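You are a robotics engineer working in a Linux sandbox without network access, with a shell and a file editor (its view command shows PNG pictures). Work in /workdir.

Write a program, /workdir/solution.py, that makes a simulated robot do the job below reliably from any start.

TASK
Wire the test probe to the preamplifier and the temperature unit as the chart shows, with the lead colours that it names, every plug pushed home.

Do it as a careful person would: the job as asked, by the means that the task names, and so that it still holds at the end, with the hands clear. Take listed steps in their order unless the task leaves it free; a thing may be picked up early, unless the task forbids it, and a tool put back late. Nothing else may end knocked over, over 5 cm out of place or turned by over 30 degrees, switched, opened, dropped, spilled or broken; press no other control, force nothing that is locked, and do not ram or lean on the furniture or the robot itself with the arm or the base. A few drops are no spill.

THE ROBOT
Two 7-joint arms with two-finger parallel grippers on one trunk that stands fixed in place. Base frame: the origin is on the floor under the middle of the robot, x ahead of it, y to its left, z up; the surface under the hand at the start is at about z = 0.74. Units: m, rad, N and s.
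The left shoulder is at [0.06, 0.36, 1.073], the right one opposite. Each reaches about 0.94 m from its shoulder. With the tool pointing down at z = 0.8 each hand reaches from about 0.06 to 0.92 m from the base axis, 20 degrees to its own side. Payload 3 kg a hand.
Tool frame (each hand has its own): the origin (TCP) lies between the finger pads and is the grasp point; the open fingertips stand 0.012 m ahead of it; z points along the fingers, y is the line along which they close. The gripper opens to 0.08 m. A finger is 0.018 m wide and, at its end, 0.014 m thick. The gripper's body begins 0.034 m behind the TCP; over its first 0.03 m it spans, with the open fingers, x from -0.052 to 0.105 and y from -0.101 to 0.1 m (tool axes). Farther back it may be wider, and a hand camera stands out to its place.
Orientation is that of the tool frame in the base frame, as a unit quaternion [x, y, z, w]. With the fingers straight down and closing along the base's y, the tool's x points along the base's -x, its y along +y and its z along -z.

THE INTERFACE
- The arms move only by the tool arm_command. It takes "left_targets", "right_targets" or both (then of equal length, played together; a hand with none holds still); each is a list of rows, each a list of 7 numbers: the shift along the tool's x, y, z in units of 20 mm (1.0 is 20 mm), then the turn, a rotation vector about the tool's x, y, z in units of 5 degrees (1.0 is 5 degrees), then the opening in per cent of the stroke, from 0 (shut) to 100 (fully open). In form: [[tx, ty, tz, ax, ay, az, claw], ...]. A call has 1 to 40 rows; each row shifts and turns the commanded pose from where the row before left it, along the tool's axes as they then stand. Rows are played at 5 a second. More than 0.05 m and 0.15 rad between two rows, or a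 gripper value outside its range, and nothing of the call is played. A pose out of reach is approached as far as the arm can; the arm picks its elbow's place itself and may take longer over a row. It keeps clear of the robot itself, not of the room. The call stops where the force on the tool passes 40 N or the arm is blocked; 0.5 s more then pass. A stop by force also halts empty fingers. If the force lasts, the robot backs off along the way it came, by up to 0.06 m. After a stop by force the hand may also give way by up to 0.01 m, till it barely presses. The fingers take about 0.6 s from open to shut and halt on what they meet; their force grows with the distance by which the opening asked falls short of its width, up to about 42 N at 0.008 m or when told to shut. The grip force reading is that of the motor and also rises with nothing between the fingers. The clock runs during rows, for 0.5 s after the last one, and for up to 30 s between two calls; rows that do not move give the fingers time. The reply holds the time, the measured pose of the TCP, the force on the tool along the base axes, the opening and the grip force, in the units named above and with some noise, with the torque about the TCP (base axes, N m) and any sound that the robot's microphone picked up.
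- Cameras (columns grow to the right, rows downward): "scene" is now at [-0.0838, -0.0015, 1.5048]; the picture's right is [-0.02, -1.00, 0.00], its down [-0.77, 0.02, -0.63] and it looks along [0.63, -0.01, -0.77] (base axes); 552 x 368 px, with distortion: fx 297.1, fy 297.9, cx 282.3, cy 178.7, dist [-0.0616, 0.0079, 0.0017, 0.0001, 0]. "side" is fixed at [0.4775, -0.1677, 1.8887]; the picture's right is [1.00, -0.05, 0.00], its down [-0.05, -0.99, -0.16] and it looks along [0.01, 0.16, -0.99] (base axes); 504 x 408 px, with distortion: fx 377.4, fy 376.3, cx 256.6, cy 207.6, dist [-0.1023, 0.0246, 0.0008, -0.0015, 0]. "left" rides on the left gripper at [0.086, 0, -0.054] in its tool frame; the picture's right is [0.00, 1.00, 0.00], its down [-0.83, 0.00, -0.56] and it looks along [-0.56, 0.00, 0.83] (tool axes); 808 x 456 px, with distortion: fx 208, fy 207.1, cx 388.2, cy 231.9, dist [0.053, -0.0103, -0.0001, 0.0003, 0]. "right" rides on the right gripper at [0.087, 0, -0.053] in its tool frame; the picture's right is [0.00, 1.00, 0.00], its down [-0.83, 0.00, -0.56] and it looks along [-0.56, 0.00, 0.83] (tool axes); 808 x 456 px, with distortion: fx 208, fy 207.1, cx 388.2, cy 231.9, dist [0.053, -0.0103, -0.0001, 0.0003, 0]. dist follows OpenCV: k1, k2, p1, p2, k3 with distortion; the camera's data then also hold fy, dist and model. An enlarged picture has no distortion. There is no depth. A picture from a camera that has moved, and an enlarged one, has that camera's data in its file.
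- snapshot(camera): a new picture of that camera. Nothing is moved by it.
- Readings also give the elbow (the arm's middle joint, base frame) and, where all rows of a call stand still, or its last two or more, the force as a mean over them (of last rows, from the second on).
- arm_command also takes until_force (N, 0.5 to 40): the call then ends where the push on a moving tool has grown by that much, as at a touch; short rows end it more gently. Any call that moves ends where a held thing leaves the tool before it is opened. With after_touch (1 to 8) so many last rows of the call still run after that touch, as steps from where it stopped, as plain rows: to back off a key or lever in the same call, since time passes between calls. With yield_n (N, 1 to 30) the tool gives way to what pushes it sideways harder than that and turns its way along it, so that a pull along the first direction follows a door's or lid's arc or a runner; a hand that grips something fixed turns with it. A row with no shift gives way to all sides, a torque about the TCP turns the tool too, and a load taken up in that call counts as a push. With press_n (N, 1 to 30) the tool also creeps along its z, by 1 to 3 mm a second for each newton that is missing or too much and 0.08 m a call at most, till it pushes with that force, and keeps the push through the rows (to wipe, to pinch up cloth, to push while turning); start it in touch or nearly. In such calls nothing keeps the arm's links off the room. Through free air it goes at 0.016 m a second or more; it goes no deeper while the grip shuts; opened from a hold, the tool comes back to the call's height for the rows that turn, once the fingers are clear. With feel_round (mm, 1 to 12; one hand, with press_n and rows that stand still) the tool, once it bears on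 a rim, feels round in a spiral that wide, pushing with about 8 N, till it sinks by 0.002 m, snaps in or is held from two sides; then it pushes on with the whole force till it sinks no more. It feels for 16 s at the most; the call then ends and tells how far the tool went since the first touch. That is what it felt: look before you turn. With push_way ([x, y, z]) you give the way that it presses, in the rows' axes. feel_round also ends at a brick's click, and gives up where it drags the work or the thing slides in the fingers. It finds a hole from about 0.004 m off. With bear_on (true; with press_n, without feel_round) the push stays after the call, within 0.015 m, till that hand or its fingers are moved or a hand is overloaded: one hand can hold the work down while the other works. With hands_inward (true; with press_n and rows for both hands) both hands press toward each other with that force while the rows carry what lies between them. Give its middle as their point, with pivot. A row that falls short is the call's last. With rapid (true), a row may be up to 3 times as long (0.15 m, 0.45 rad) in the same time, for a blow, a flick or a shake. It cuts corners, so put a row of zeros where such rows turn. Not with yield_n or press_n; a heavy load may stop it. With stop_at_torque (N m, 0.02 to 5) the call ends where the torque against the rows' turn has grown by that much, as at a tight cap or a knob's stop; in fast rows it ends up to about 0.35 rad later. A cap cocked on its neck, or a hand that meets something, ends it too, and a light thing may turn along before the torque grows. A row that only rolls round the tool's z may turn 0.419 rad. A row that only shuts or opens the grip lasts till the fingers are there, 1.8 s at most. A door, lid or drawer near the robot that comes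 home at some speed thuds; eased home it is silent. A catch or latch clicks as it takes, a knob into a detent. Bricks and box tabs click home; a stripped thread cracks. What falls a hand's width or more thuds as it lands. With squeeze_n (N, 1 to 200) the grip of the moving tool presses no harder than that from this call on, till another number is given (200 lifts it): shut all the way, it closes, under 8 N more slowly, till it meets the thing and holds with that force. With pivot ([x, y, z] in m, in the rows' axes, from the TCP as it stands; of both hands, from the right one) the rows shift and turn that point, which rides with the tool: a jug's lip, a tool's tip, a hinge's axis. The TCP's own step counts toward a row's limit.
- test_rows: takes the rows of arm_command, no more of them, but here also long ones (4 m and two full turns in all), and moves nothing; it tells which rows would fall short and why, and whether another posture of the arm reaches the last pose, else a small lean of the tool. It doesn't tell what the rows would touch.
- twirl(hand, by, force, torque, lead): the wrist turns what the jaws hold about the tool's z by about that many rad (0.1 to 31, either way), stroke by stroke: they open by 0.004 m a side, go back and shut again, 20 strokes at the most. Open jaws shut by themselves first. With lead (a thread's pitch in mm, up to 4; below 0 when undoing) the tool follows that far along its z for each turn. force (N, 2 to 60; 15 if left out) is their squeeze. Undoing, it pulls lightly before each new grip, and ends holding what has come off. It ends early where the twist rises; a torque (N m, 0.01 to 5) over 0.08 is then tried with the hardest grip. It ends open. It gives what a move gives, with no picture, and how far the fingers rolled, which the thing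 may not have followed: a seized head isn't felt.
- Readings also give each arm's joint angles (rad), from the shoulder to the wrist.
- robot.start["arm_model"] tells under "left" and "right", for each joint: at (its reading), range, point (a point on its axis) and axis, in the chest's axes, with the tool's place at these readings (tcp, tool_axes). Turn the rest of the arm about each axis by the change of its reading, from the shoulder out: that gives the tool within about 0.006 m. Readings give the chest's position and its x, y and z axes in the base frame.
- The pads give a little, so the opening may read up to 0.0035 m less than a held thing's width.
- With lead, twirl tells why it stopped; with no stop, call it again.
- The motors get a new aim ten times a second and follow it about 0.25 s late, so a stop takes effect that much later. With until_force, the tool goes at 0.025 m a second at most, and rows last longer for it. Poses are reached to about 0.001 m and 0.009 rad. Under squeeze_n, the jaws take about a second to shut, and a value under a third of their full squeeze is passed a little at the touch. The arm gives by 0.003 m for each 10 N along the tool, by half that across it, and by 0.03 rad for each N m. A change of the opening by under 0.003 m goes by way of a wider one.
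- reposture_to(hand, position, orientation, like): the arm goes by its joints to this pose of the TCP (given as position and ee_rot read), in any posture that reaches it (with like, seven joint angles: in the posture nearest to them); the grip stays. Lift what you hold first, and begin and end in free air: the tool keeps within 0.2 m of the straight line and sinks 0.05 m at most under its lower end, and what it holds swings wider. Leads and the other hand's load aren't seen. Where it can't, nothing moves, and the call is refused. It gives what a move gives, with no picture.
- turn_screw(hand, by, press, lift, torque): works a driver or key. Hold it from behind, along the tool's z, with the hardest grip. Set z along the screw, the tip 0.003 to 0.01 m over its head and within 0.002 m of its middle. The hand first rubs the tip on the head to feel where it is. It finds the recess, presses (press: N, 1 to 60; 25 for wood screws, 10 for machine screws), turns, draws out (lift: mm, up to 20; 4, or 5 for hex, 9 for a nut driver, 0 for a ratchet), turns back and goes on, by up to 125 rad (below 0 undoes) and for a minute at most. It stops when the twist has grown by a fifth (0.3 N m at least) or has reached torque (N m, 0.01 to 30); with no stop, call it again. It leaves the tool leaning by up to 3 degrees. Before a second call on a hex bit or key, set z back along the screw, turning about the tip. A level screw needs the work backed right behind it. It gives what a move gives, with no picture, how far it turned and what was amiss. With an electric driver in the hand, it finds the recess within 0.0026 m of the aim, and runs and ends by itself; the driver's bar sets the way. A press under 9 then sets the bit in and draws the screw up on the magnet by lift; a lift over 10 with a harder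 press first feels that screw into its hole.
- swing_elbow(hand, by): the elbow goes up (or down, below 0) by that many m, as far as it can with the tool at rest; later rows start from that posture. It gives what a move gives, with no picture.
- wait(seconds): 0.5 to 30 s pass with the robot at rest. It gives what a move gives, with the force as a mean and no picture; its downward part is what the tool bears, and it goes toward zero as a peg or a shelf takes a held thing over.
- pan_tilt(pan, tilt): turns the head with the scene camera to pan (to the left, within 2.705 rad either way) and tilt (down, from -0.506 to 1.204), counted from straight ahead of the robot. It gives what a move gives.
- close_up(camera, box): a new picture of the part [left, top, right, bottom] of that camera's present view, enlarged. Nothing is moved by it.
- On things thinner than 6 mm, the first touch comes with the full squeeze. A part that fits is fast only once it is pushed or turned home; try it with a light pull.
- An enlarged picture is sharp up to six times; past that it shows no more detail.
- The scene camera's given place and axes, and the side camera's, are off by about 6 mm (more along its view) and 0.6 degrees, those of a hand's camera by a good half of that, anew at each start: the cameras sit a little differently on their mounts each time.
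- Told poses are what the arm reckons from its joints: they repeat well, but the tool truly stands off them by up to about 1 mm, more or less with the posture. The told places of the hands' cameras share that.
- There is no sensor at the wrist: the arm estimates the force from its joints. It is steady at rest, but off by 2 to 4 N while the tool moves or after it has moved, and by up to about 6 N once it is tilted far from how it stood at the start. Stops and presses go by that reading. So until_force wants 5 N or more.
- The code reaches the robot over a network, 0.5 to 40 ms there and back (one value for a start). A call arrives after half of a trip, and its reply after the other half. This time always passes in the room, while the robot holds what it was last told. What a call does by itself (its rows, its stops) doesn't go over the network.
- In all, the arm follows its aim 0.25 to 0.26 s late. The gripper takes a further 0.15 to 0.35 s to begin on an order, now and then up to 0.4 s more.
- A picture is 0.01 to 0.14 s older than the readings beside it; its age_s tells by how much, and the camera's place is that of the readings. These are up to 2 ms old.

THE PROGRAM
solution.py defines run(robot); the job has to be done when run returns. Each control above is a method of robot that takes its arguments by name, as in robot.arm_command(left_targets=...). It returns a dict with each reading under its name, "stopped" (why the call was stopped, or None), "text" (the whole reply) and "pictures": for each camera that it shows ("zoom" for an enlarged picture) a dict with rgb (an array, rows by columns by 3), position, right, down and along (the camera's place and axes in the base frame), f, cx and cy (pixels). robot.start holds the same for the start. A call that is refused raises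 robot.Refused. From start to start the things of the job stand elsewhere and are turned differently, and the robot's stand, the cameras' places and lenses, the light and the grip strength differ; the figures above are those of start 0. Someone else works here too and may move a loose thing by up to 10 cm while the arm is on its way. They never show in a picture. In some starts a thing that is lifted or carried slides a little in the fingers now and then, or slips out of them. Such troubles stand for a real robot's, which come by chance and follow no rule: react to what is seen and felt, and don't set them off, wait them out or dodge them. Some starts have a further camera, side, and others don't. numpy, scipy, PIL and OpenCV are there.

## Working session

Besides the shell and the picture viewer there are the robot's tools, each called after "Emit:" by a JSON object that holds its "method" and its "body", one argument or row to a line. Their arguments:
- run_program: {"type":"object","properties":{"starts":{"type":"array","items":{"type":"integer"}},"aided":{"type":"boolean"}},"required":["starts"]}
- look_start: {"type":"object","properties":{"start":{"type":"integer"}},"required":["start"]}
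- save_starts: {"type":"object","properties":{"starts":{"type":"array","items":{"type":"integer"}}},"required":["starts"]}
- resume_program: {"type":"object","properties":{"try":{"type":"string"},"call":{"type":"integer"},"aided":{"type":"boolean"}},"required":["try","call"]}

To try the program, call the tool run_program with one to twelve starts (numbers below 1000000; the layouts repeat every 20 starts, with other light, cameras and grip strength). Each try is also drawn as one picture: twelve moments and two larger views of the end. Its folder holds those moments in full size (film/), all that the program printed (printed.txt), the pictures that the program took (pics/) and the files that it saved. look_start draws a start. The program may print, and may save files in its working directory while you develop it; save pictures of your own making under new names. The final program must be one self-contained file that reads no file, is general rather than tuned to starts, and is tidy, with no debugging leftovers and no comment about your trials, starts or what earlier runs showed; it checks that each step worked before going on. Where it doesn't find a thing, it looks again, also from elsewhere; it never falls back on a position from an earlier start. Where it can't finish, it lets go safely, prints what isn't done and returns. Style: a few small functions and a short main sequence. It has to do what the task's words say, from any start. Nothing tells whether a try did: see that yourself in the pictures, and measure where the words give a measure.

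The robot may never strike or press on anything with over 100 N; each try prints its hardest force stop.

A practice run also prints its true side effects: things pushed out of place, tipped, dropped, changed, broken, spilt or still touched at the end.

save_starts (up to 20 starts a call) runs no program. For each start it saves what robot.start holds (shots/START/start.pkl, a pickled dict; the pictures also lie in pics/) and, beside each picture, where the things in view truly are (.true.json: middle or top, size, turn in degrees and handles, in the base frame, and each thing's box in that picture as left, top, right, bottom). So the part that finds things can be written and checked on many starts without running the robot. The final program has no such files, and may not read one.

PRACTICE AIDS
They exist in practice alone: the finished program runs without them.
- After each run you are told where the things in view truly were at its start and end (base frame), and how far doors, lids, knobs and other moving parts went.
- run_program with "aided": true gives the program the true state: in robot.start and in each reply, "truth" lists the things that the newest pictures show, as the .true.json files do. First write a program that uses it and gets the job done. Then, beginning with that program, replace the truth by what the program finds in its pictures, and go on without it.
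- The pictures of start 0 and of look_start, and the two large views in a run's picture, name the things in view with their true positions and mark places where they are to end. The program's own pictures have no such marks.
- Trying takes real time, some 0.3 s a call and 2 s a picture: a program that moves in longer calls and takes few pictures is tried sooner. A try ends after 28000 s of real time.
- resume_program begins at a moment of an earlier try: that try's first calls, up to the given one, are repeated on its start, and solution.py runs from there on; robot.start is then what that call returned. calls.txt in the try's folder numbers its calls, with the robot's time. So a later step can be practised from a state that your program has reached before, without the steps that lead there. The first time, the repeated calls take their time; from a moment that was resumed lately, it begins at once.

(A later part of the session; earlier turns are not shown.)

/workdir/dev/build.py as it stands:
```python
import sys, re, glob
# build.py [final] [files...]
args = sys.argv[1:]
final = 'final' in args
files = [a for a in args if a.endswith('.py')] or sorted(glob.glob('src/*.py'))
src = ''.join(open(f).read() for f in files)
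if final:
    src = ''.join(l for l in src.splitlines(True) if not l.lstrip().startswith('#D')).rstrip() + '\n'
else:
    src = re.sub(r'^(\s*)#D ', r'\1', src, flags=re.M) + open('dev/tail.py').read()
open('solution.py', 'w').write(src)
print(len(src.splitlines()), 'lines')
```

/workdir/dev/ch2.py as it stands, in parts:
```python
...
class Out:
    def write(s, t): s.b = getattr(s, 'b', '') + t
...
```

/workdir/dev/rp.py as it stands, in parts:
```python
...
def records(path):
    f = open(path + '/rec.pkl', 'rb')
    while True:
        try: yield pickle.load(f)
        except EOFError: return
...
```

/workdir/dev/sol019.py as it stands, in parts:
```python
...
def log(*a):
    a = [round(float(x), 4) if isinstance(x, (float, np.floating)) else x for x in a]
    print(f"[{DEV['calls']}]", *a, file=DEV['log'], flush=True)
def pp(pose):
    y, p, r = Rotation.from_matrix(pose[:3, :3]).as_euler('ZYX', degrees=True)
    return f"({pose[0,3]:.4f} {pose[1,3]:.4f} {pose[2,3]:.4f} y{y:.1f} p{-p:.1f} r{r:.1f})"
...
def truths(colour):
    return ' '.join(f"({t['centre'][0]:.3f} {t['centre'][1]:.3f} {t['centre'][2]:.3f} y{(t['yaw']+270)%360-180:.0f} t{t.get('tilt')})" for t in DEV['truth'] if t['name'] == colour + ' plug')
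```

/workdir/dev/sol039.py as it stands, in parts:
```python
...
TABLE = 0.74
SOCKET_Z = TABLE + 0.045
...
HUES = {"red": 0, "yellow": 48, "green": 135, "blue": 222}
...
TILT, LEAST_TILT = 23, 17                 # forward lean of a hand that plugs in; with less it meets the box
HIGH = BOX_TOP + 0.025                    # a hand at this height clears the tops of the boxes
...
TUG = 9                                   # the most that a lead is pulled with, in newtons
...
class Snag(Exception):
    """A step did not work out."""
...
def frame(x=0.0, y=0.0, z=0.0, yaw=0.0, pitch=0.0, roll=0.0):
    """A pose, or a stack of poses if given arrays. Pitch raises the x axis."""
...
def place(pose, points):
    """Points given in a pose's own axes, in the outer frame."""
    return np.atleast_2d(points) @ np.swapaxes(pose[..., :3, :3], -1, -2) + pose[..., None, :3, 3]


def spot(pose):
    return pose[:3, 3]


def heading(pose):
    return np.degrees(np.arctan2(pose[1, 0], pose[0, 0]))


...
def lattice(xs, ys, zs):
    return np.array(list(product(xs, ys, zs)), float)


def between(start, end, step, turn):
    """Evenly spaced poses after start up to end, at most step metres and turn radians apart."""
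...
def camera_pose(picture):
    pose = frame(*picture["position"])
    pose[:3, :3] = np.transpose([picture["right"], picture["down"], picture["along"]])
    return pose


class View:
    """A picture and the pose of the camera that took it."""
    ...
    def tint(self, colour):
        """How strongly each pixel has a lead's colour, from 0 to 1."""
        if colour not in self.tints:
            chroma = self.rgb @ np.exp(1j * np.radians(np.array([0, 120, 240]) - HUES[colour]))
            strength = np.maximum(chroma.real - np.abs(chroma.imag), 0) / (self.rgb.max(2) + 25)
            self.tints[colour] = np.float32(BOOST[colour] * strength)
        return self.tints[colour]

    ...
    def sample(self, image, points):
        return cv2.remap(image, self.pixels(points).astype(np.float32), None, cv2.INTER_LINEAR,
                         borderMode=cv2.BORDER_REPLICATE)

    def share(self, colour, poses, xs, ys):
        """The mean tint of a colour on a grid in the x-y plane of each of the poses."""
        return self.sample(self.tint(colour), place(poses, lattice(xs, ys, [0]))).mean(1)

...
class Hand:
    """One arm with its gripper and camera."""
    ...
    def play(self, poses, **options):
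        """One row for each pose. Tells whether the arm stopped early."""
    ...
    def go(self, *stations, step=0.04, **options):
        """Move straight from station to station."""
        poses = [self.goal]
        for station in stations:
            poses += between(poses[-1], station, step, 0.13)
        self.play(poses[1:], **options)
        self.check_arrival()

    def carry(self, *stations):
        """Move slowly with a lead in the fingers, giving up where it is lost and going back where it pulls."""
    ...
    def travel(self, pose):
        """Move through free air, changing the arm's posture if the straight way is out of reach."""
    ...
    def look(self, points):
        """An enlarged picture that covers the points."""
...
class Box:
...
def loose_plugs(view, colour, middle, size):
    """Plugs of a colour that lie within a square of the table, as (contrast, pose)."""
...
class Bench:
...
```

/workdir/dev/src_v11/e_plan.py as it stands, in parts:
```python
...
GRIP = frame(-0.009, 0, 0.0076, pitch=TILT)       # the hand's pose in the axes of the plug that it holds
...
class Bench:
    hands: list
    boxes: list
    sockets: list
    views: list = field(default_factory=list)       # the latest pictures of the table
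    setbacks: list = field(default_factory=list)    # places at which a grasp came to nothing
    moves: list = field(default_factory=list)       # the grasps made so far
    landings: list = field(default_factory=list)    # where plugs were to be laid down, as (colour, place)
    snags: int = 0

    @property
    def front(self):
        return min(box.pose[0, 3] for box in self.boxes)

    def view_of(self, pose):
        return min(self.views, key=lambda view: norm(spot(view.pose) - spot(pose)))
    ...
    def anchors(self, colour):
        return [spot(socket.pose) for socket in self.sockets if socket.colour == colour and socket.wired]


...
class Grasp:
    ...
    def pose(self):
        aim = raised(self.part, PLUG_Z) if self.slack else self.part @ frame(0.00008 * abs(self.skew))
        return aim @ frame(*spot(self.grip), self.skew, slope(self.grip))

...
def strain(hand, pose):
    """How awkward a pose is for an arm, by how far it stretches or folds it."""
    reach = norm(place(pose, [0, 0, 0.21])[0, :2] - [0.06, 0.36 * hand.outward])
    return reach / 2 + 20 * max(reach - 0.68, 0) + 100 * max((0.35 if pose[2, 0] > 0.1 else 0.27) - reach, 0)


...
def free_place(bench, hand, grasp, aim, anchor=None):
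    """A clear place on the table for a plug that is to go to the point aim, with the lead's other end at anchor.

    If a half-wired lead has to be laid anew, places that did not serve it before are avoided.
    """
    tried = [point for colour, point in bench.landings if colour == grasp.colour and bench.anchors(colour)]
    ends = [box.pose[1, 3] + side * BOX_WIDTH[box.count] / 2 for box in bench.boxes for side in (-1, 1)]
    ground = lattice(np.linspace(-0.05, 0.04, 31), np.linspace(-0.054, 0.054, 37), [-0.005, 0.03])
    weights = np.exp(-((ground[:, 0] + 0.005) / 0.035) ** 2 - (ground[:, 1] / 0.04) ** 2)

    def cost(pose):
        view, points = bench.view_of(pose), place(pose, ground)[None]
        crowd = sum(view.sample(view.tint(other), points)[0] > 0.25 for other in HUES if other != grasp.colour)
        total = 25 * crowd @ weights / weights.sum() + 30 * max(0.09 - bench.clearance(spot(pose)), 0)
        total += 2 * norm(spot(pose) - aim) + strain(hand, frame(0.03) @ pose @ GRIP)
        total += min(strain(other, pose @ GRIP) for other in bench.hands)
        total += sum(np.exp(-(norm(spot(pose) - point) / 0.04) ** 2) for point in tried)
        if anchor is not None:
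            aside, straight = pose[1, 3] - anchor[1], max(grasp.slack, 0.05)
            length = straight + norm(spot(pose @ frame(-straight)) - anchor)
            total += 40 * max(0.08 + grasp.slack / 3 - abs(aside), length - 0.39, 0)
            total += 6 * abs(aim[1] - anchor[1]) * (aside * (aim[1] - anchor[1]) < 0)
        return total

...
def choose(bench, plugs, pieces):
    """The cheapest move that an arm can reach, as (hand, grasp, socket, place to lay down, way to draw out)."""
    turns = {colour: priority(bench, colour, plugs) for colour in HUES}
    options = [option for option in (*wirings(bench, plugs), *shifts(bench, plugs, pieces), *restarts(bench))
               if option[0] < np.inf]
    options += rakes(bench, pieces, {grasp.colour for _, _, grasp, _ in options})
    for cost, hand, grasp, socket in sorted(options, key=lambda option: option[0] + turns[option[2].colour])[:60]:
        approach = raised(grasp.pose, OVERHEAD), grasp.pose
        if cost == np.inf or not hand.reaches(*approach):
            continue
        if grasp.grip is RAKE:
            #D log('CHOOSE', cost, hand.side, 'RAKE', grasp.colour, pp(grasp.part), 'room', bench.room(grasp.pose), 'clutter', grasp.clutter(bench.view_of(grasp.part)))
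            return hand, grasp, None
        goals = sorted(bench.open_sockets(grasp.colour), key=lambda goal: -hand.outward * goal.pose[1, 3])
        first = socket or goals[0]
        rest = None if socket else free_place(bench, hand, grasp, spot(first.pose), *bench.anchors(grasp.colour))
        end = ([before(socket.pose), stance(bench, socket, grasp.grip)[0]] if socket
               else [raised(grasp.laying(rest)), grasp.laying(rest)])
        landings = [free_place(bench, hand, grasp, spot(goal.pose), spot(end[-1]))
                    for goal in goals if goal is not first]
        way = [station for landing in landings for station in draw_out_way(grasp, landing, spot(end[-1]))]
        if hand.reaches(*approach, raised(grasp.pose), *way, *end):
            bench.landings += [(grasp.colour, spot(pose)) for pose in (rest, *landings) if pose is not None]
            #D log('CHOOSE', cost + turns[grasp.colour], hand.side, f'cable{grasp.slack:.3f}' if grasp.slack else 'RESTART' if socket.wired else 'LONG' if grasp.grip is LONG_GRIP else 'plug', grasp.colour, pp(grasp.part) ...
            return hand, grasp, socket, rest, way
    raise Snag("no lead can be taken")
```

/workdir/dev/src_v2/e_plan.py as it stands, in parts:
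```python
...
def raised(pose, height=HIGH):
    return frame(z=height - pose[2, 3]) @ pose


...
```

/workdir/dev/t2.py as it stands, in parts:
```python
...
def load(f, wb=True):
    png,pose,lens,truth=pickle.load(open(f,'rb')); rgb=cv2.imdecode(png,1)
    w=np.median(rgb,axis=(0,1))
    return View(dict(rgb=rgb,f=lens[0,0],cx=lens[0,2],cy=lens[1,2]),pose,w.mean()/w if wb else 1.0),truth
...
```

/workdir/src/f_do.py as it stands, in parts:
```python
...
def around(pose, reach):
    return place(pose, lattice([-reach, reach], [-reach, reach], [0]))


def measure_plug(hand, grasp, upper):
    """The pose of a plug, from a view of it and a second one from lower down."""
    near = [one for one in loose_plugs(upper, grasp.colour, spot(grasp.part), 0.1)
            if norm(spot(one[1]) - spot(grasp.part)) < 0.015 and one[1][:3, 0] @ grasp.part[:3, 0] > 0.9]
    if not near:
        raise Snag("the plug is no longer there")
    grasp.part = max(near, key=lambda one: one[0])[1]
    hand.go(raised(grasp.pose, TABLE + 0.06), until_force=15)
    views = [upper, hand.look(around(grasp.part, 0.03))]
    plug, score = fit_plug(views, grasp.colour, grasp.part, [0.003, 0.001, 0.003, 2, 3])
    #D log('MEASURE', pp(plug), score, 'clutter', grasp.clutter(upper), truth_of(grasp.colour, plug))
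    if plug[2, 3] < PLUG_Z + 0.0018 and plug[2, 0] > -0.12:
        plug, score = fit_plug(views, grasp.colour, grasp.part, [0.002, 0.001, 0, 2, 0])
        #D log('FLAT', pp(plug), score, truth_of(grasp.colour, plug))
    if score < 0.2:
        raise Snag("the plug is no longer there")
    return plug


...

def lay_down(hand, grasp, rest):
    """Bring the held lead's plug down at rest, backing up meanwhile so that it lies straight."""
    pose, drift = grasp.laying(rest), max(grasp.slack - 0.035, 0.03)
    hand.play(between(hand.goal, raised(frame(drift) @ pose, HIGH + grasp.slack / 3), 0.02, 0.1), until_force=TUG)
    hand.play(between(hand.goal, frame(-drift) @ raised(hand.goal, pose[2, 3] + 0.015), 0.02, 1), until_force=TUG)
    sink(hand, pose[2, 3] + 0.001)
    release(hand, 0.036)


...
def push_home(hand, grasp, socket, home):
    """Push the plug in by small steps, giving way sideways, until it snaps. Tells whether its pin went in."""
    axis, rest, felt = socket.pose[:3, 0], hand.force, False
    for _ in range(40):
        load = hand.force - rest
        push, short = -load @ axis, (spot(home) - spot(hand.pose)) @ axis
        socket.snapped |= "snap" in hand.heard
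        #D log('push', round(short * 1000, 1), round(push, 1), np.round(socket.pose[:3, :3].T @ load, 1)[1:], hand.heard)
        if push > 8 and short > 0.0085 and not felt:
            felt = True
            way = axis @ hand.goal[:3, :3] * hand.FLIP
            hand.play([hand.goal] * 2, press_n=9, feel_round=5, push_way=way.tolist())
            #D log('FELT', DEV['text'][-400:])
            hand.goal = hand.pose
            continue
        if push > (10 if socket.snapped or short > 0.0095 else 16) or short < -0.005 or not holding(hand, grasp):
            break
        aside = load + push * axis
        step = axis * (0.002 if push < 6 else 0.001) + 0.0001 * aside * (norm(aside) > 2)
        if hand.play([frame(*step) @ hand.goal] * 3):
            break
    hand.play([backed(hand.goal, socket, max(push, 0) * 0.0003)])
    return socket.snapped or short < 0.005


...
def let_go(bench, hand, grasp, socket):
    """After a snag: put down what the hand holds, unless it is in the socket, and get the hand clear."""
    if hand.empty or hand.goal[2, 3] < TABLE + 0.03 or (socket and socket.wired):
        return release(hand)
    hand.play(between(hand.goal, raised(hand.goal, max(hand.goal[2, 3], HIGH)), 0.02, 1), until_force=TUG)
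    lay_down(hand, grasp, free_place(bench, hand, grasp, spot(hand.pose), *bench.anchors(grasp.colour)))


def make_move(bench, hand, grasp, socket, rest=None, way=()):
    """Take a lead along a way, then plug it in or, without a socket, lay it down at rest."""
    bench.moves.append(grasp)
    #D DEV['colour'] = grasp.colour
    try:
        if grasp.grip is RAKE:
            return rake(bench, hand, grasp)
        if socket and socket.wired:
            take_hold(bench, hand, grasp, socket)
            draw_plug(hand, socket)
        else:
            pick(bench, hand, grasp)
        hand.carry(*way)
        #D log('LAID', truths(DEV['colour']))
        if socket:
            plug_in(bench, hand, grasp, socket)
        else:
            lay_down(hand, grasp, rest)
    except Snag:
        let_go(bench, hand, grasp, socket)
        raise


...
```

```bash
cd /workdir && python3 - <<'E'
from dev.sub import sub
sub('src/f_do.py',[
('''        raise Snag("the plug is no longer there")
    return plug
''','''        raise Snag("the plug is no longer there")
    #D log('TAIL', [view.share(grasp.colour, plug[None], np.linspace(-0.025, -0.016, 8), [0])[0] for view in views])
    if all(view.share(grasp.colour, plug[None], np.linspace(-0.025, -0.016, 8), [0])[0] < 0.15 for view in views):
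        raise Snag("the plug's tail is not seen, so it may lie the other way round")
    return plug
'''),
('''def lay_down(hand, grasp, rest):''','''def snared_side(hand):
    """The side of the finger on which a lead is seen to hang: 1 for left, -1 for right, 0 for neither."""
    view = hand.look(place(hand.pose, lattice([-0.009], [-0.07, 0.07], [-0.02, 0.04])))
    heights = np.linspace(-0.006, 0.028, 35)
    across = hand.width / 2 + np.interp(heights, [0, 0.02], [0.006, 0.018])
    for side in (1, -1):
        finger = place(hand.pose, np.stack(np.broadcast_arrays(-0.009, side * across, heights), 1))[None]
        #D log('SNARE', side, [int(np.sum(view.sample(view.tint(colour), finger) > 0.3)) for colour in HUES])
        if any(np.sum(view.sample(view.tint(colour), finger) > 0.3) > 2 for colour in HUES):
            return side
    return 0


def slip_free(bench, hand):
    """If a lead hangs on an open finger, lower it to the table and step out of it sideways."""
    for yaw in (0, 30, -30, 0):
        side = snared_side(hand)
        if not side:
            return
        #D log('SLIP FREE', side, pp(hand.pose))
        above = frame(min(hand.goal[0, 3], bench.front - 0.1), hand.goal[1, 3], HIGH, yaw)
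        hand.opening = 0.08
        for station in (above, raised(above, TABLE + 0.022), raised(above, TABLE + 0.022) @ frame(y=0.02 * side)):
            hand.play(between(hand.goal, station, 0.02, 0.1), until_force=TUG)
        hand.go(raised(hand.goal))


def lay_down(hand, grasp, rest):'''),
('''def make_move(bench, hand, grasp, socket, rest=None, way=()):
    """Take a lead along a way, then plug it in or, without a socket, lay it down at rest."""
''','''def make_move(bench, hand, grasp, socket, landings=(), way=()):
    """Take a lead along a way, then plug it in or, without a socket, lay it down at the last of the landings."""
'''),
('''        hand.carry(*way)
''','''        bench.landings += [(grasp.colour, spot(landing)) for landing in landings]
        hand.carry(*way)
'''),
('''            lay_down(hand, grasp, rest)
    except Snag:
        let_go(bench, hand, grasp, socket)
        raise
''','''            lay_down(hand, grasp, landings[-1])
    except Snag:
        let_go(bench, hand, grasp, socket)
        raise
    finally:
        slip_free(bench, hand)
'''),
('for _ in range(40):\n        try:','for _ in range(60):\n        try:'),
])
sub('src/e_plan.py',[
('# where plugs were to be laid down, as (colour, place)','# where plugs have been laid down, as (colour, place)'),
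('''    If a half-wired lead has to be laid anew, places that did not serve it before are avoided.
    """
    tried = [point for colour, point in bench.landings if colour == grasp.colour and bench.anchors(colour)]
''','''    If a lead has to be laid anew, places that did not serve it before are avoided.
    """
    tried = [point for colour, point in bench.landings if colour == grasp.colour]
'''),
('strain(hand, frame(0.03) @ pose @ GRIP)','strain(hand, frame(0.08) @ pose @ GRIP)'),
('as (hand, grasp, socket, place to lay down, way to draw out)','as (hand, grasp, socket, where plugs are to land, way to draw out)'),
('''            bench.landings += [(grasp.colour, spot(pose)) for pose in (rest, *landings) if pose is not None]
''',''),
('return hand, grasp, socket, rest, way','return hand, grasp, socket, landings if socket else [*landings, rest], way'),
])
E
cat > dev/t31.py <<'E'
import sys,json,numpy as np,cv2
sys.path.insert(0,'dev'); import sol039 as S
for n in (629,631):
    j=json.load(open(f'runs/044_start87/pics/{n}_zoom.json')); j['rgb']=cv2.imread(f'runs/044_start87/pics/{n}_zoom.png')[...,::-1]
    v=S.View(j,S.camera_pose(j)); w=np.median(v.rgb,axis=(0,1)); v=S.View(j,v.pose,w.mean()/w)
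    for s,p in S.loose_plugs(v,'yellow',[0.39,-0.05],0.15):
        print(n,round(s,2),np.round(S.spot(p),3),round(S.heading(p)),v.share('yellow',p[None],np.linspace(-0.025,-0.016,8),[0]))
E
python3 dev/t31.py; python3 dev/build.py src/*.py dev/x_state.py
```

```text
629 0.33 [ 0.377 -0.048  0.748] 75 [0.]
631 0.39 [ 0.375 -0.046  0.748] 77 [0.]
1455 lines
```

Emit:
{"method": "resume_program", "body": {
  "try": "044_start86",
  "call": 615,
  "aided": true
}}

```text
start 86: the program ran to its end; ended at 1707 s after 480 calls; force stops 0; side effects: none; picture: runs/052_start86/film.png
truly, at the start (base frame, m): blue lead middle [0.379, 0.308, 0.743]; blue plug middle [0.49, 0.402, 0.748], turned -77.0 degrees; blue plug middle [0.52, 0.274, 0.748], turned -77.0 degrees; red lead middle [0.382, 0.103, 0.743]; red plug middle [0.501, 0.187, 0.748], turned -82.0 degrees; red plug middle [0.52, 0.056, 0.748], turned -82.0 degrees; yellow lead middle [0.324, 0.01, 0.744]; yellow plug middle [0.439, 0.099, 0.748], turned -78.0 degrees; yellow plug middle [0.464, -0.029, 0.748], turned -79.0 degrees; green lead middle [0.306, -0.263, 0.743]; green plug middle [0.42, -0.174, 0.748], turned -79.0 degrees; green plug middle [0.446, -0.303, 0.748], turned -79.0 degrees; preamplifier middle [0.64, 0.276, 0.793], turned -89.0 degrees; temperature unit middle [0.697, -0.225, 0.793], turned -109.0 degrees; wiring chart middle [0.844, 0.294, 0.903], turned -91.0 degrees; test probe middle [0.651, 0.013, 0.88], turned -94.0 degrees
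truly, at the end (base frame, m): blue lead middle [0.437, 0.134, 0.763]; blue plug middle [0.566, 0.044, 0.784], turned 88.0 degrees; blue plug middle [0.548, 0.25, 0.785], turned -88.0 degrees; red lead middle [0.47, -0.11, 0.757]; red plug middle [0.561, -0.056, 0.785], turned -94.0 degrees; red plug middle [0.624, -0.162, 0.785], turned -109.0 degrees; yellow lead middle [0.45, 0.153, 0.772]; yellow plug middle [0.549, 0.3, 0.785], turned -89.0 degrees; yellow plug middle [0.564, -0.006, 0.784], turned -94.0 degrees; green lead middle [0.436, 0.136, 0.763]; green plug middle [0.571, 0.093, 0.785], turned 87.0 degrees; green plug middle [0.55, 0.2, 0.785], turned 91.0 degrees; preamplifier middle [0.64, 0.276, 0.793], turned -89.0 degrees
wired 7 moves 2 snags
```

```bash
cd /workdir && grep "CHOOSE\|PLACE\|SNARE\|TAIL\|SNAG\|SLIP" runs/052_start86/log.txt | cut -c1-170
cat > dev/x_hook.py <<'E'

def run(robot):
    a = robot.snapshot(camera='left'); b = robot.snapshot(camera='right')
    robot.start = dict(robot.wait(seconds=0.5), pictures={**a['pictures'], **b['pictures']})
    hand = Hand(robot, 'left'); hand.opening = 0.036
    bench = Bench([hand], [Box(frame(0.679, 0.227, SOCKET_Z, 3), 4), Box(frame(0.691, -0.027, SOCKET_Z, -2), 4)], [])
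    slip_free(bench, hand)
    print('first', snared_side(hand), truths('blue'))
    # hook the hanging red cable on purpose, next to its socket, with either finger
    for side, x in ((1, 0.635), (-1, 0.635), (1, 0.61), (-1, 0.61)):
        hand.opening = 0.05
        hand.travel(frame(x, -0.102, HIGH, pitch=TILT))
        view = hand.look(around(frame(x, -0.102, 0.78), 0.04))
        ys = np.arange(-0.14, -0.07, 0.001)
        y = ys[np.argmax(view.share('red', frame(x, ys, 0.78), [0], [-0.002, 0, 0.002]))]
        hand.go(frame(x, y, HIGH, pitch=TILT), frame(x, y, 0.757, pitch=TILT), step=0.02)
        hand.go(frame(x, y - side * 0.036, 0.757, pitch=TILT), step=0.01, until_force=TUG)
        hand.play(between(hand.goal, raised(hand.goal), 0.02, 1), until_force=TUG)
        s0 = snared_side(hand); print(side, x, round(y, 3), 'hooked', s0, pp(hand.pose), hand.force, hand.stopped and hand.stopped[:40])
        slip_free(bench, hand)
        print('   after', snared_side(hand), pp(hand.pose), truths('red'))
E
python3 dev/build.py src/*.py dev/x_hook.py
```

```text
[61] PLACE yellow (0.3950 0.2444 0.7480 y0.0 p-0.0 r0.0) 1.2232
[63] PLACE yellow (0.3950 0.2444 0.7480 y0.0 p-0.0 r0.0) 1.2232
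[65] PLACE yellow (0.3950 0.2444 0.7480 y0.0 p-0.0 r0.0) 1.2232
[67] PLACE yellow (0.3950 0.2444 0.7480 y0.0 p-0.0 r0.0) 1.2232
[70] PLACE yellow (0.3950 0.2444 0.7480 y0.0 p-0.0 r0.0) 1.2232
[79] PLACE yellow (0.3950 0.0344 0.7480 y0.0 p-0.0 r0.0) 1.355
[81] PLACE yellow (0.4950 -0.2356 0.7480 y0.0 p-0.0 r0.0) 0.894
[81] PLACE yellow (0.4150 -0.0106 0.7480 y0.0 p-0.0 r0.0) 1.2728
[82] CHOOSE 2.3682 right cable0.065 yellow (0.4257 -0.2508 0.7429 y1.7 p-0.0 r0.0) skew 0.0 clutter 0.0 None
[104] SNARE 1 [0, 0, 0, 0]
[104] SNARE -1 [0, 0, 0, 0]
[117] PLACE yellow (0.3950 0.2444 0.7480 y0.0 p-0.0 r0.0) 1.2291
[119] PLACE yellow (0.3950 0.2444 0.7480 y0.0 p-0.0 r0.0) 1.2291
[121] PLACE yellow (0.3950 0.2444 0.7480 y0.0 p-0.0 r0.0) 1.2291
[123] PLACE yellow (0.3950 0.2444 0.7480 y0.0 p-0.0 r0.0) 1.2291
[127] PLACE yellow (0.3950 0.2444 0.7480 y0.0 p-0.0 r0.0) 1.2291
[135] PLACE yellow (0.3950 0.0344 0.7480 y0.0 p-0.0 r0.0) 1.6126
[137] PLACE yellow (0.3950 0.2444 0.7480 y0.0 p-0.0 r0.0) 1.2291
[140] PLACE yellow (0.3950 0.0344 0.7480 y0.0 p-0.0 r0.0) 1.6126
[142] PLACE yellow (0.3950 0.0344 0.7480 y0.0 p-0.0 r0.0) 1.6126
[145] PLACE yellow (0.3950 0.0344 0.7480 y0.0 p-0.0 r0.0) 1.6126
[149] PLACE yellow (0.3950 0.2444 0.7480 y0.0 p-0.0 r0.0) 1.2291
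[151] PLACE yellow (0.3950 0.0344 0.7480 y0.0 p-0.0 r0.0) 1.6126
[153] PLACE yellow (0.4150 -0.2356 0.7480 y0.0 p-0.0 r0.0) 1.0938
[153] PLACE yellow (0.4550 -0.1306 0.7480 y0.0 p-0.0 r0.0) 1.9447
[154] CHOOSE 3.8796 right cable0.065 yellow (0.4356 -0.2445 0.7429 y-1.7 p-0.0 r0.0) skew 0.0 clutter 0.0 None
[176] SNARE 1 [0, 0, 0, 0]
[176] SNARE -1 [0, 0, 0, 0]
[201] PLACE yellow (0.3950 0.2444 0.7480 y0.0 p-0.0 r0.0) 1.2283
[203] PLACE yellow (0.3950 0.2444 0.7480 y0.0 p-0.0 r0.0) 1.2283
[205] PLACE yellow (0.3950 0.2444 0.7480 y0.0 p-0.0 r0.0) 1.2283
[207] PLACE yellow (0.3950 0.0344 0.7480 y0.0 p-0.0 r0.0) 1.5863
[208] CHOOSE 5.0295 left plug yellow (0.5107 -0.1401 0.7480 y-2.9 p-0.0 r0.0) skew 30 clutter 0.0741 (0.5646 0.2997 0.7850 y1.0 p-0.0 r0.0)
[215] SNARE 1 [0, 0, 0, 0]
[215] SNARE -1 [0, 0, 0, 0]
[215] SNAG another lead is in the way of the fingers
[242] PLACE yellow (0.3950 0.2444 0.7480 y0.0 p-0.0 r0.0) 1.2567
[244] PLACE yellow (0.3950 0.2444 0.7480 y0.0 p-0.0 r0.0) 1.2567
[247] PLACE yellow (0.4950 -0.2806 0.7480 y0.0 p-0.0 r0.0) 1.2545
[247] PLACE yellow (0.4150 -0.0106 0.7480 y0.0 p-0.0 r0.0) 2.2502
[248] CHOOSE 5.8037 right cable0.065 yellow (0.3577 -0.2507 0.7429 y13.5 p-0.0 r0.0) skew 0.0 clutter 0.0 None
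[270] SNARE 1 [0, 0, 0, 0]
[270] SNARE -1 [0, 0, 0, 0]
[285] PLACE yellow (0.3950 0.2444 0.7480 y0.0 p-0.0 r0.0) 1.2364
[287] PLACE yellow (0.3950 0.2444 0.7480 y0.0 p-0.0 r0.0) 1.2364
[289] PLACE yellow (0.3950 0.2444 0.7480 y0.0 p-0.0 r0.0) 1.2364
[291] PLACE yellow (0.3950 0.2444 0.7480 y0.0 p-0.0 r0.0) 1.2364
[293] PLACE yellow (0.3950 0.2444 0.7480 y0.0 p-0.0 r0.0) 1.2364
[301] PLACE yellow (0.4350 0.1244 0.7480 y0.0 p-0.0 r0.0) 1.8036
[303] PLACE yellow (0.3950 0.2444 0.7480 y0.0 p-0.0 r0.0) 1.2364
[305] PLACE yellow (0.4350 0.1244 0.7480 y0.0 p-0.0 r0.0) 1.8036
[307] PLACE yellow (0.4350 0.1244 0.7480 y0.0 p-0.0 r0.0) 1.8036
[309] PLACE yellow (0.4350 0.1244 0.7480 y0.0 p-0.0 r0.0) 1.8036
[313] PLACE yellow (0.3950 0.2444 0.7480 y0.0 p-0.0 r0.0) 1.2364
[315] PLACE yellow (0.4350 0.1244 0.7480 y0.0 p-0.0 r0.0) 1.8036
[321] PLACE yellow (0.4350 0.1244 0.7480 y0.0 p-0.0 r0.0) 1.8036
[323] PLACE yellow (0.4350 0.1244 0.7480 y0.0 p-0.0 r0.0) 1.8036
[325] PLACE yellow (0.4150 -0.2806 0.7480 y0.0 p-0.0 r0.0) 1.7233
[325] PLACE yellow (0.4150 0.0344 0.7480 y0.0 p-0.0 r0.0) 2.5625
[326] CHOOSE 7.3692 right cable0.065 yellow (0.4367 -0.2927 0.7429 y0.6 p-0.0 r0.0) skew 0.0 clutter 0.0 None
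[348] SNARE 1 [0, 0, 0, 0]
[348] SNARE -1 [0, 0, 0, 0]
[361] PLACE yellow (0.4350 0.1244 0.7480 y0.0 p-0.0 r0.0) 1.7008
[362] CHOOSE 3.2403 left plug yellow (0.4729 -0.0143 0.7480 y34.7 p-0.0 r0.0) skew -30 clutter 0.0 (0.5646 0.2997 0.7850 y1.0 p-0.0 r0.0)
[368] TAIL [np.float32(0.60437524), np.float32(0.59118843)]
[408] SNARE 1 [0, 0, 0, 0]
[408] SNARE -1 [0, 0, 0, 0]
[408] SNAG the left arm did not arrive (out of reach)
[424] CHOOSE -3.7405 right plug yellow (0.4021 0.1322 0.7480 y31.4 p-0.0 r0.0) skew -30 clutter 0.0617 (0.5744 -0.0067 0.7850 y-4.0 p-0.0 r0.0)
[430] TAIL [np.float32(0.609888), np.float32(0.5759492)]
[463] SNARE 1 [0, 0, 0, 0]
[463] SNARE -1 [0, 0, 0, 0]
1436 lines
```

Emit:
{"method": "resume_program", "body": {
  "try": "044_start88",
  "call": 235,
  "aided": true
}}

```text
start 88: the program ran to its end; ended at 423 s after 19 calls; force stops 1, the hardest at 40 N; side effects: none; picture: runs/053_start88/film.png
truly, at the start (base frame, m): blue lead middle [0.4, 0.164, 0.744]; blue plug middle [0.533, 0.2, 0.748], turned -104.0 degrees; blue plug middle [0.521, 0.072, 0.748], turned -103.0 degrees; red lead middle [0.484, 0.158, 0.743]; red plug middle [0.619, 0.208, 0.748], turned -100.0 degrees; red plug middle [0.605, 0.076, 0.748], turned -96.0 degrees; yellow lead middle [0.441, -0.039, 0.743]; yellow plug middle [0.572, 0.025, 0.748], turned -91.0 degrees; yellow plug middle [0.57, -0.107, 0.748], turned -91.0 degrees; green lead middle [0.471, -0.335, 0.743]; green plug middle [0.575, -0.232, 0.748], turned -72.0 degrees; green plug middle [0.615, -0.357, 0.748], turned -72.0 degrees; preamplifier middle [0.754, 0.231, 0.793], turned -87.0 degrees; temperature unit middle [0.813, -0.252, 0.793], turned -89.0 degrees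; test probe middle [0.766, -0.03, 0.88], turned -92.0 degrees
truly, at the end (base frame, m): blue lead middle [0.499, 0.147, 0.762]; blue plug middle [0.554, 0.157, 0.75], turned 148.0 degrees; blue plug middle [0.664, 0.201, 0.785], turned -84.0 degrees; red lead middle [0.575, -0.166, 0.76]; red plug middle [0.679, -0.102, 0.786], turned -91.0 degrees; red plug middle [0.722, -0.218, 0.785], turned -90.0 degrees; yellow lead middle [0.441, -0.039, 0.743]; yellow plug middle [0.572, 0.025, 0.748], turned -91.0 degrees; yellow plug middle [0.57, -0.107, 0.748], turned -91.0 degrees; green lead middle [0.471, -0.334, 0.743]; green plug middle [0.575, -0.232, 0.748], turned -72.0 degrees; green plug middle [0.615, -0.357, 0.748], turned -72.0 degrees; test probe middle [0.766, -0.03, 0.88], turned -92.0 degrees; temperature unit middle [0.813, -0.252, 0.793], turned -89.0 degrees; preamplifier middle [0.754, 0.231, 0.793], turned -87.0 degrees
first 0 (0.554 0.157 0.750 y-122 t78) (0.664 0.201 0.785 y6 t91)
and.go(frame(x, y, HIGH, pitch=TILT), frame(x, y, 0.757, pitch=TILT), step=0.02)
    ~~~~~~~^^^^^^^^^^^^^^^^^^^^^^^^^^^^^^^^^^^^^^^^^^^^^^^^^^^^^^^^^^^^^^^^^^^^^^^^^^
  File "solution.py", line 207, in go
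    self.check_arrival()
    ~~~~~~~~~~~~~~~~~~^^
  File "solution.py", line 199, in check_arrival
    raise Snag(f"the {self.side} arm did not arrive ({self.stopped or 'out of reach'})")
<run_path>.Snag: the left arm did not arrive (stopped in row 7 (left hand): the force on the tool passed its limit at 40 N (the readings are from after the stop); the commanded pose is now the measured one)
```

```bash
cd /workdir && python3 - <<'E'
import sys; sys.path.insert(0,'dev'); import rp
for i,(n,kw,r) in enumerate(rp.records('runs/052_start86')):
    if n=='test_rows' and (61<=i<=72 or 117<=i<=119): print(i,[(k,v) for k,v in r.items() if 'short' in k])
E
awk -F'[][]' '$2>=402 && $2<=408' runs/052_start86/log.txt | cut -c1-250; sed -i 's/for side, x in ((1, 0.635), (-1, 0.635), (1, 0.61), (-1, 0.61)):/for side, x in ((1, 0.6), (-1, 0.6), (1, 0.58), (-1, 0.58)):/; s/0\.757/0.754/g; s/0\.78)/0.775)/g' dev/x_hook.py; python3 dev/build.py src/*.py dev/x_hook.py
```

```text
61 []
62 [('right hand would fall short', 'row 7, 8 (row 7: the arm would meet the other arm; short by 0.093 m and 0.0 rad; another posture of the arm reaches the last pose)')]
63 []
64 [('right hand would fall short', 'row 7, 8 (row 7: the arm would meet the other arm; short by 0.093 m and 0.0 rad; another posture of the arm reaches the last pose)')]
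65 []
66 [('right hand would fall short', 'row 7, 8 (row 7: the arm would meet the other arm; short by 0.095 m and 0.0 rad; another posture of the arm reaches the last pose)')]
67 []
68 [('right hand would fall short', 'row 7, 8 (row 7: the arm would meet the other arm; short by 0.093 m and 0.0 rad; another posture of the arm reaches the last pose)')]
69 [('left hand would fall short', 'row 1, 2 (row 1: the arm would meet the other arm; short by 0.054 m and 0.035 rad; another posture of the arm reaches the last pose)')]
70 []
71 [('right hand would fall short', 'row 7, 8 (row 7: the arm would meet the other arm; short by 0.095 m and 0.0 rad; another posture of the arm reaches the last pose)')]
72 [('left hand would fall short', 'row 1, 2 (row 1: the arm would meet the other arm; short by 0.078 m and 0.052 rad; another posture of the arm reaches the last pose)')]
117 []
118 [('right hand would fall short', 'row 7, 8 (row 7: the arm would meet the other arm; short by 0.092 m and 0.0 rad; another posture of the arm reaches the last pose)')]
119 []
[402]    t=1603.7 l (0.5414 0.2995 0.7927 y0.7 p17.5 r0.1) err=[-3.2  0.1 -2.3] F=[-10.8  -0.1  -1.2] w=0.015 q=[-2.9, -0.4, 2.9, 2.5, -0.7, -0.1, 0.8]  
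[402] push -0.5 11.2 [0.7 0. ] 
[403]    t=1604.4 l (0.5414 0.2995 0.7927 y0.7 p17.5 r0.1) err=[ 0.1  0.1 -2.3] F=[-3.9 -0.4 -3. ] w=0.015 q=[-2.9, -0.4, 2.9, 2.5, -0.7, -0.1, 0.8]  
[404]    t=1606.7 l (0.5422 0.2995 0.7936 y0.7 p17.5 r0.1) err=[ 0.9  0.1 -1.4] F=[-0.4 -0.9 -1.3] w=0.026 q=[-2.9, -0.4, 2.9, 2.5, -0.7, -0.1, 0.8]  
[405]    t=1608.4 l (0.5354 0.3004 0.8102 y1.0 p18.1 r0.5) err=[  1.5   1.1 -61.8] F=[ 0.8 -0.2 -0.2] w=0.026 q=[-2.8, -0.4, 2.8, 2.6, -0.7, -0.1, 0.8]  left hand out of reach, approached as far as the arm can=row 2 (row 2: joint 1, 3 at its end (1 i
[406]    t=1609.9 l (0.5354 0.3004 0.8102 y1.0 p18.1 r0.5) err=[0. 0. 0.] F=[ 1.  -0.4  0.3] w=0.036 q=[-2.8, -0.4, 2.8, 2.6, -0.7, -0.1, 0.8]  
[407]    t=1611.5 l (0.5273 0.2995 0.8730 y1.0 p18.1 r0.5) err=[-0.3 -0.5  1. ] F=[-0.7 -2.  -1.7] w=0.036 q=[-2.6, -0.1, 2.8, 2.7, -0.2, 0.0, 0.3]  
[408] SNARE 1 [0, 0, 0, 0]
[408] SNARE -1 [0, 0, 0, 0]
[408] SNAG the left arm did not arrive (out of reach)
1436 lines
```

Emit:
{"method": "resume_program", "body": {
  "try": "044_start88",
  "call": 235,
  "aided": true
}}

```text
start 88: the program ran to its end; ended at 424 s after 20 calls; force stops 0; side effects: none; picture: runs/054_start88/film.png
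truly, at the start (base frame, m): blue lead middle [0.4, 0.164, 0.744]; blue plug middle [0.533, 0.2, 0.748], turned -104.0 degrees; blue plug middle [0.521, 0.072, 0.748], turned -103.0 degrees; red lead middle [0.484, 0.158, 0.743]; red plug middle [0.619, 0.208, 0.748], turned -100.0 degrees; red plug middle [0.605, 0.076, 0.748], turned -96.0 degrees; yellow lead middle [0.441, -0.039, 0.743]; yellow plug middle [0.572, 0.025, 0.748], turned -91.0 degrees; yellow plug middle [0.57, -0.107, 0.748], turned -91.0 degrees; green lead middle [0.471, -0.335, 0.743]; green plug middle [0.575, -0.232, 0.748], turned -72.0 degrees; green plug middle [0.615, -0.357, 0.748], turned -72.0 degrees; preamplifier middle [0.754, 0.231, 0.793], turned -87.0 degrees; temperature unit middle [0.813, -0.252, 0.793], turned -89.0 degrees; test probe middle [0.766, -0.03, 0.88], turned -92.0 degrees
truly, at the end (base frame, m): blue lead middle [0.499, 0.146, 0.762]; blue plug middle [0.554, 0.157, 0.75], turned 143.0 degrees; blue plug middle [0.664, 0.201, 0.785], turned -84.0 degrees; red lead middle [0.575, -0.166, 0.761]; red plug middle [0.679, -0.102, 0.786], turned -91.0 degrees; red plug middle [0.722, -0.218, 0.785], turned -90.0 degrees; yellow lead middle [0.441, -0.039, 0.743]; yellow plug middle [0.572, 0.025, 0.748], turned -91.0 degrees; yellow plug middle [0.57, -0.107, 0.748], turned -91.0 degrees; green lead middle [0.471, -0.334, 0.743]; green plug middle [0.575, -0.232, 0.748], turned -72.0 degrees; green plug middle [0.615, -0.357, 0.748], turned -72.0 degrees; test probe middle [0.766, -0.03, 0.88], turned -92.0 degrees; temperature unit middle [0.813, -0.252, 0.793], turned -89.0 degrees; preamplifier middle [0.754, 0.231, 0.793], turned -87.0 degrees
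first 0 (0.554 0.157 0.750 y-127 t79) (0.664 0.201 0.785 y6 t91)
.go(frame(x, y - side * 0.036, 0.754, pitch=TILT), step=0.01, until_force=TUG)
    ~~~~~~~^^^^^^^^^^^^^^^^^^^^^^^^^^^^^^^^^^^^^^^^^^^^^^^^^^^^^^^^^^^^^^^^^^^^^^^^^^^
  File "solution.py", line 207, in go
    self.check_arrival()
    ~~~~~~~~~~~~~~~~~~^^
  File "solution.py", line 199, in check_arrival
    raise Snag(f"the {self.side} arm did not arrive ({self.stopped or 'out of reach'})")
<run_path>.Snag: the left arm did not arrive (stopped in row 1 (left hand): the force on the tool changed by as much as was asked; the commanded pose now lies on the row's line, as far along as the tool got)
```

```bash
cd /workdir && python3 - <<'E'
import re,glob,numpy as np
ys={'left':[],'right':[]}
for f in sorted(glob.glob('runs/0[23]*/log.txt')):
    last=None
    for l in open(f):
        m=re.match(r'\[(\d+)\] PLACE \w+ \((\S+) (\S+)',l)
        if m: last=(int(m[1]),float(m[2]),float(m[3]))
        m=re.match(r'\[(\d+)\] CHOOSE \S+ (left|right) ',l)
        if m and last and int(m[1])-last[0]==1: ys[m[2]].append(last[1:])
print(sorted(ys['right'],key=lambda p:-p[1])[:12]); print(sorted(ys['left'],key=lambda p:p[1])[:12], len(ys['left']),len(ys['right']))
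E
sed -i 's/hand.go(frame(x, y - side \* 0.036, 0.754, pitch=TILT), step=0.01, until_force=TUG)/hand.play(between(hand.goal, frame(x, y - side * 0.036, 0.756, pitch=TILT), 0.01, 1), until_force=15)/; s/0\.754/0.756/g' dev/x_hook.py; python3 dev/build.py src/*.py dev/x_hook.py
```

```text
[(0.4202, 0.2268), (0.4715, 0.2236), (0.4202, 0.2118), (0.4117, 0.2086), (0.414, 0.1989), (0.478, 0.1983), (0.48, 0.1975), (0.3945, 0.1974), (0.3944, 0.1973), (0.4402, 0.1964), (0.3944, 0.1823), (0.466, 0.1761)]
[(0.5406, -0.1526), (0.3917, -0.1514), (0.4944, -0.1457), (0.4942, -0.145), (0.4942, -0.145), (0.4939, -0.1442), (0.4931, -0.144), (0.4859, -0.139), (0.4385, -0.1317), (0.5153, -0.1303), (0.3945, -0.1176), (0.3916, -0.1064)] 252 282
1436 lines
```

Emit:
{"method": "resume_program", "body": {
  "try": "044_start88",
  "call": 235,
  "aided": true
}}

```text
start 88: the program ran to its end; ended at 423 s after 19 calls; force stops 1, the hardest at 40 N; side effects: none; picture: runs/055_start88/film.png
truly, at the start (base frame, m): blue lead middle [0.4, 0.164, 0.744]; blue plug middle [0.533, 0.2, 0.748], turned -104.0 degrees; blue plug middle [0.521, 0.072, 0.748], turned -103.0 degrees; red lead middle [0.484, 0.158, 0.743]; red plug middle [0.619, 0.208, 0.748], turned -100.0 degrees; red plug middle [0.605, 0.076, 0.748], turned -96.0 degrees; yellow lead middle [0.441, -0.039, 0.743]; yellow plug middle [0.572, 0.025, 0.748], turned -91.0 degrees; yellow plug middle [0.57, -0.107, 0.748], turned -91.0 degrees; green lead middle [0.471, -0.335, 0.743]; green plug middle [0.575, -0.232, 0.748], turned -72.0 degrees; green plug middle [0.615, -0.357, 0.748], turned -72.0 degrees; preamplifier middle [0.754, 0.231, 0.793], turned -87.0 degrees; temperature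 unit middle [0.813, -0.252, 0.793], turned -89.0 degrees; test probe middle [0.766, -0.03, 0.88], turned -92.0 degrees
truly, at the end (base frame, m): blue lead middle [0.499, 0.146, 0.762]; blue plug middle [0.554, 0.157, 0.75], turned 149.0 degrees; blue plug middle [0.664, 0.201, 0.785], turned -84.0 degrees; red lead middle [0.575, -0.166, 0.761]; red plug middle [0.679, -0.102, 0.786], turned -91.0 degrees; red plug middle [0.722, -0.218, 0.785], turned -90.0 degrees; yellow lead middle [0.441, -0.039, 0.743]; yellow plug middle [0.572, 0.025, 0.748], turned -91.0 degrees; yellow plug middle [0.57, -0.107, 0.748], turned -91.0 degrees; green lead middle [0.471, -0.334, 0.743]; green plug middle [0.575, -0.232, 0.748], turned -72.0 degrees; green plug middle [0.615, -0.357, 0.748], turned -72.0 degrees; test probe middle [0.766, -0.03, 0.88], turned -92.0 degrees; temperature unit middle [0.813, -0.252, 0.793], turned -89.0 degrees; preamplifier middle [0.754, 0.231, 0.793], turned -87.0 degrees
first 0 (0.554 0.157 0.750 y-121 t78) (0.664 0.201 0.785 y6 t91)
and.go(frame(x, y, HIGH, pitch=TILT), frame(x, y, 0.756, pitch=TILT), step=0.02)
    ~~~~~~~^^^^^^^^^^^^^^^^^^^^^^^^^^^^^^^^^^^^^^^^^^^^^^^^^^^^^^^^^^^^^^^^^^^^^^^^^^
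  File "solution.py", line 207, in go
    self.check_arrival()
    ~~~~~~~~~~~~~~~~~~^^
  File "solution.py", line 199, in check_arrival
    raise Snag(f"the {self.side} arm did not arrive ({self.stopped or 'out of reach'})")
<run_path>.Snag: the left arm did not arrive (stopped in row 7 (left hand): the force on the tool passed its limit at 40 N (the readings are from after the stop); the commanded pose is now the measured one)
```

```bash
cd /workdir && python3 - <<'E'
from dev.sub import sub
sub('src/e_plan.py',[
('''        total += 2 * norm(spot(pose) - aim) + strain(hand, frame(0.08) @ pose @ GRIP)
''','''        total += 2 * norm(spot(pose) - aim) + strain(hand, frame(0.08) @ pose @ GRIP)
        total += 40 * max(-hand.outward * pose[1, 3] - 0.185, 0)                # the other hand is parked there
'''),])
s=open('dev/x_hook.py').read()
a=s.index("    # hook the")
s=s[:a]+'''    for side, x in ((1, 0.61), (-1, 0.61), (1, 0.595), (-1, 0.595)):
        hand.opening = 0.04
        hand.travel(frame(x, 0.2, HIGH, pitch=TILT))
        view = hand.look(around(frame(x, 0.2, 0.775), 0.04))
        ys = np.arange(0.175, 0.23, 0.001)
        y = ys[np.argmax(view.share('blue', frame(x, ys, 0.778), [0], [-0.002, 0, 0.002]))]
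        hand.go(frame(x, y, HIGH, pitch=TILT))
        for st in (frame(x, y, 0.757, pitch=TILT), frame(x, y - side * 0.034, 0.757, pitch=TILT), frame(x, y - side * 0.034, 0.83, pitch=TILT)):
            hand.play(between(hand.goal, st, 0.01, 1), until_force=12)
        s0 = snared_side(hand); print(side, x, round(y, 3), 'hooked', s0, pp(hand.pose), hand.force, hand.stopped and hand.stopped[:40])
        slip_free(bench, hand)
        hand.go(raised(hand.goal))
        print('   after', snared_side(hand), pp(hand.pose), truths('blue'))
'''
open('dev/x_hook.py','w').write(s)
E
python3 dev/build.py src/*.py dev/x_hook.py
```

```text
1437 lines
```

Emit:
{"method": "resume_program", "body": {
  "try": "044_start88",
  "call": 235,
  "aided": true
}}

```text
start 88: the program ran to its end; ended at 493 s after 69 calls; force stops 0; side effects: none; picture: runs/056_start88/film.png
truly, at the start (base frame, m): blue lead middle [0.4, 0.164, 0.744]; blue plug middle [0.533, 0.2, 0.748], turned -104.0 degrees; blue plug middle [0.521, 0.072, 0.748], turned -103.0 degrees; red lead middle [0.484, 0.158, 0.743]; red plug middle [0.619, 0.208, 0.748], turned -100.0 degrees; red plug middle [0.605, 0.076, 0.748], turned -96.0 degrees; yellow lead middle [0.441, -0.039, 0.743]; yellow plug middle [0.572, 0.025, 0.748], turned -91.0 degrees; yellow plug middle [0.57, -0.107, 0.748], turned -91.0 degrees; green lead middle [0.471, -0.335, 0.743]; green plug middle [0.575, -0.232, 0.748], turned -72.0 degrees; green plug middle [0.615, -0.357, 0.748], turned -72.0 degrees; preamplifier middle [0.754, 0.231, 0.793], turned -87.0 degrees; temperature unit middle [0.813, -0.252, 0.793], turned -89.0 degrees; test probe middle [0.766, -0.03, 0.88], turned -92.0 degrees
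truly, at the end (base frame, m): blue lead middle [0.526, 0.159, 0.76]; blue plug middle [0.608, 0.13, 0.749], turned -146.0 degrees; blue plug middle [0.661, 0.201, 0.783], turned -87.0 degrees; red lead middle [0.575, -0.166, 0.761]; red plug middle [0.679, -0.102, 0.786], turned -91.0 degrees; red plug middle [0.722, -0.218, 0.785], turned -90.0 degrees; yellow lead middle [0.441, -0.039, 0.743]; yellow plug middle [0.572, 0.025, 0.748], turned -91.0 degrees; yellow plug middle [0.57, -0.107, 0.748], turned -91.0 degrees; green lead middle [0.471, -0.334, 0.743]; green plug middle [0.575, -0.232, 0.748], turned -72.0 degrees; green plug middle [0.615, -0.357, 0.748], turned -72.0 degrees; preamplifier middle [0.754, 0.231, 0.793], turned -87.0 degrees; test probe middle [0.766, -0.03, 0.88], turned -92.0 degrees; wiring chart middle [0.949, 0.24, 0.903], turned -90.0 degrees
first 0 (0.550 0.155 0.751 y-121 t75) (0.664 0.201 0.785 y6 t91)
1 0.61 0.186 hooked -1 (0.6104 0.1516 0.8301 y0.2 p23.2 r-0.3) [-0.5 -0.4 -3.5] None
   after 0 (0.5699 0.1490 0.8734 y29.9 p0.2 r-0.2) (0.590 0.145 0.749 y-162 t83) (0.664 0.201 0.785 y3 t89)
-1 0.61 0.21 hooked 0 (0.6107 0.2454 0.8307 y-0.0 p23.1 r0.1) [ 0.6 -1.5 -1.7] None
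   after 0 (0.6106 0.2453 0.8721 y-0.0 p23.1 r0.1) (0.594 0.148 0.749 y-134 t83) (0.662 0.201 0.784 y4 t93)
1 0.595 0.195 hooked 0 (0.5962 0.1618 0.8304 y0.0 p23.1 r0.0) [ 1.2 -0.7 -2.2] None
   after 0 (0.5964 0.1616 0.8724 y-0.0 p23.1 r0.1) (0.612 0.123 0.749 y-170 t83) (0.661 0.201 0.785 y3 t89)
-1 0.595 0.229 hooked 0 (0.5940 0.2628 0.8301 y-0.0 p23.1 r0.1) [ 1.1 -2.3 -1.7] None
   after 0 (0.5945 0.2629 0.8713 y-0.0 p23.0 r0.1) (0.608 0.130 0.749 y-56 t83) (0.661 0.201 0.783 y3 t94)
```

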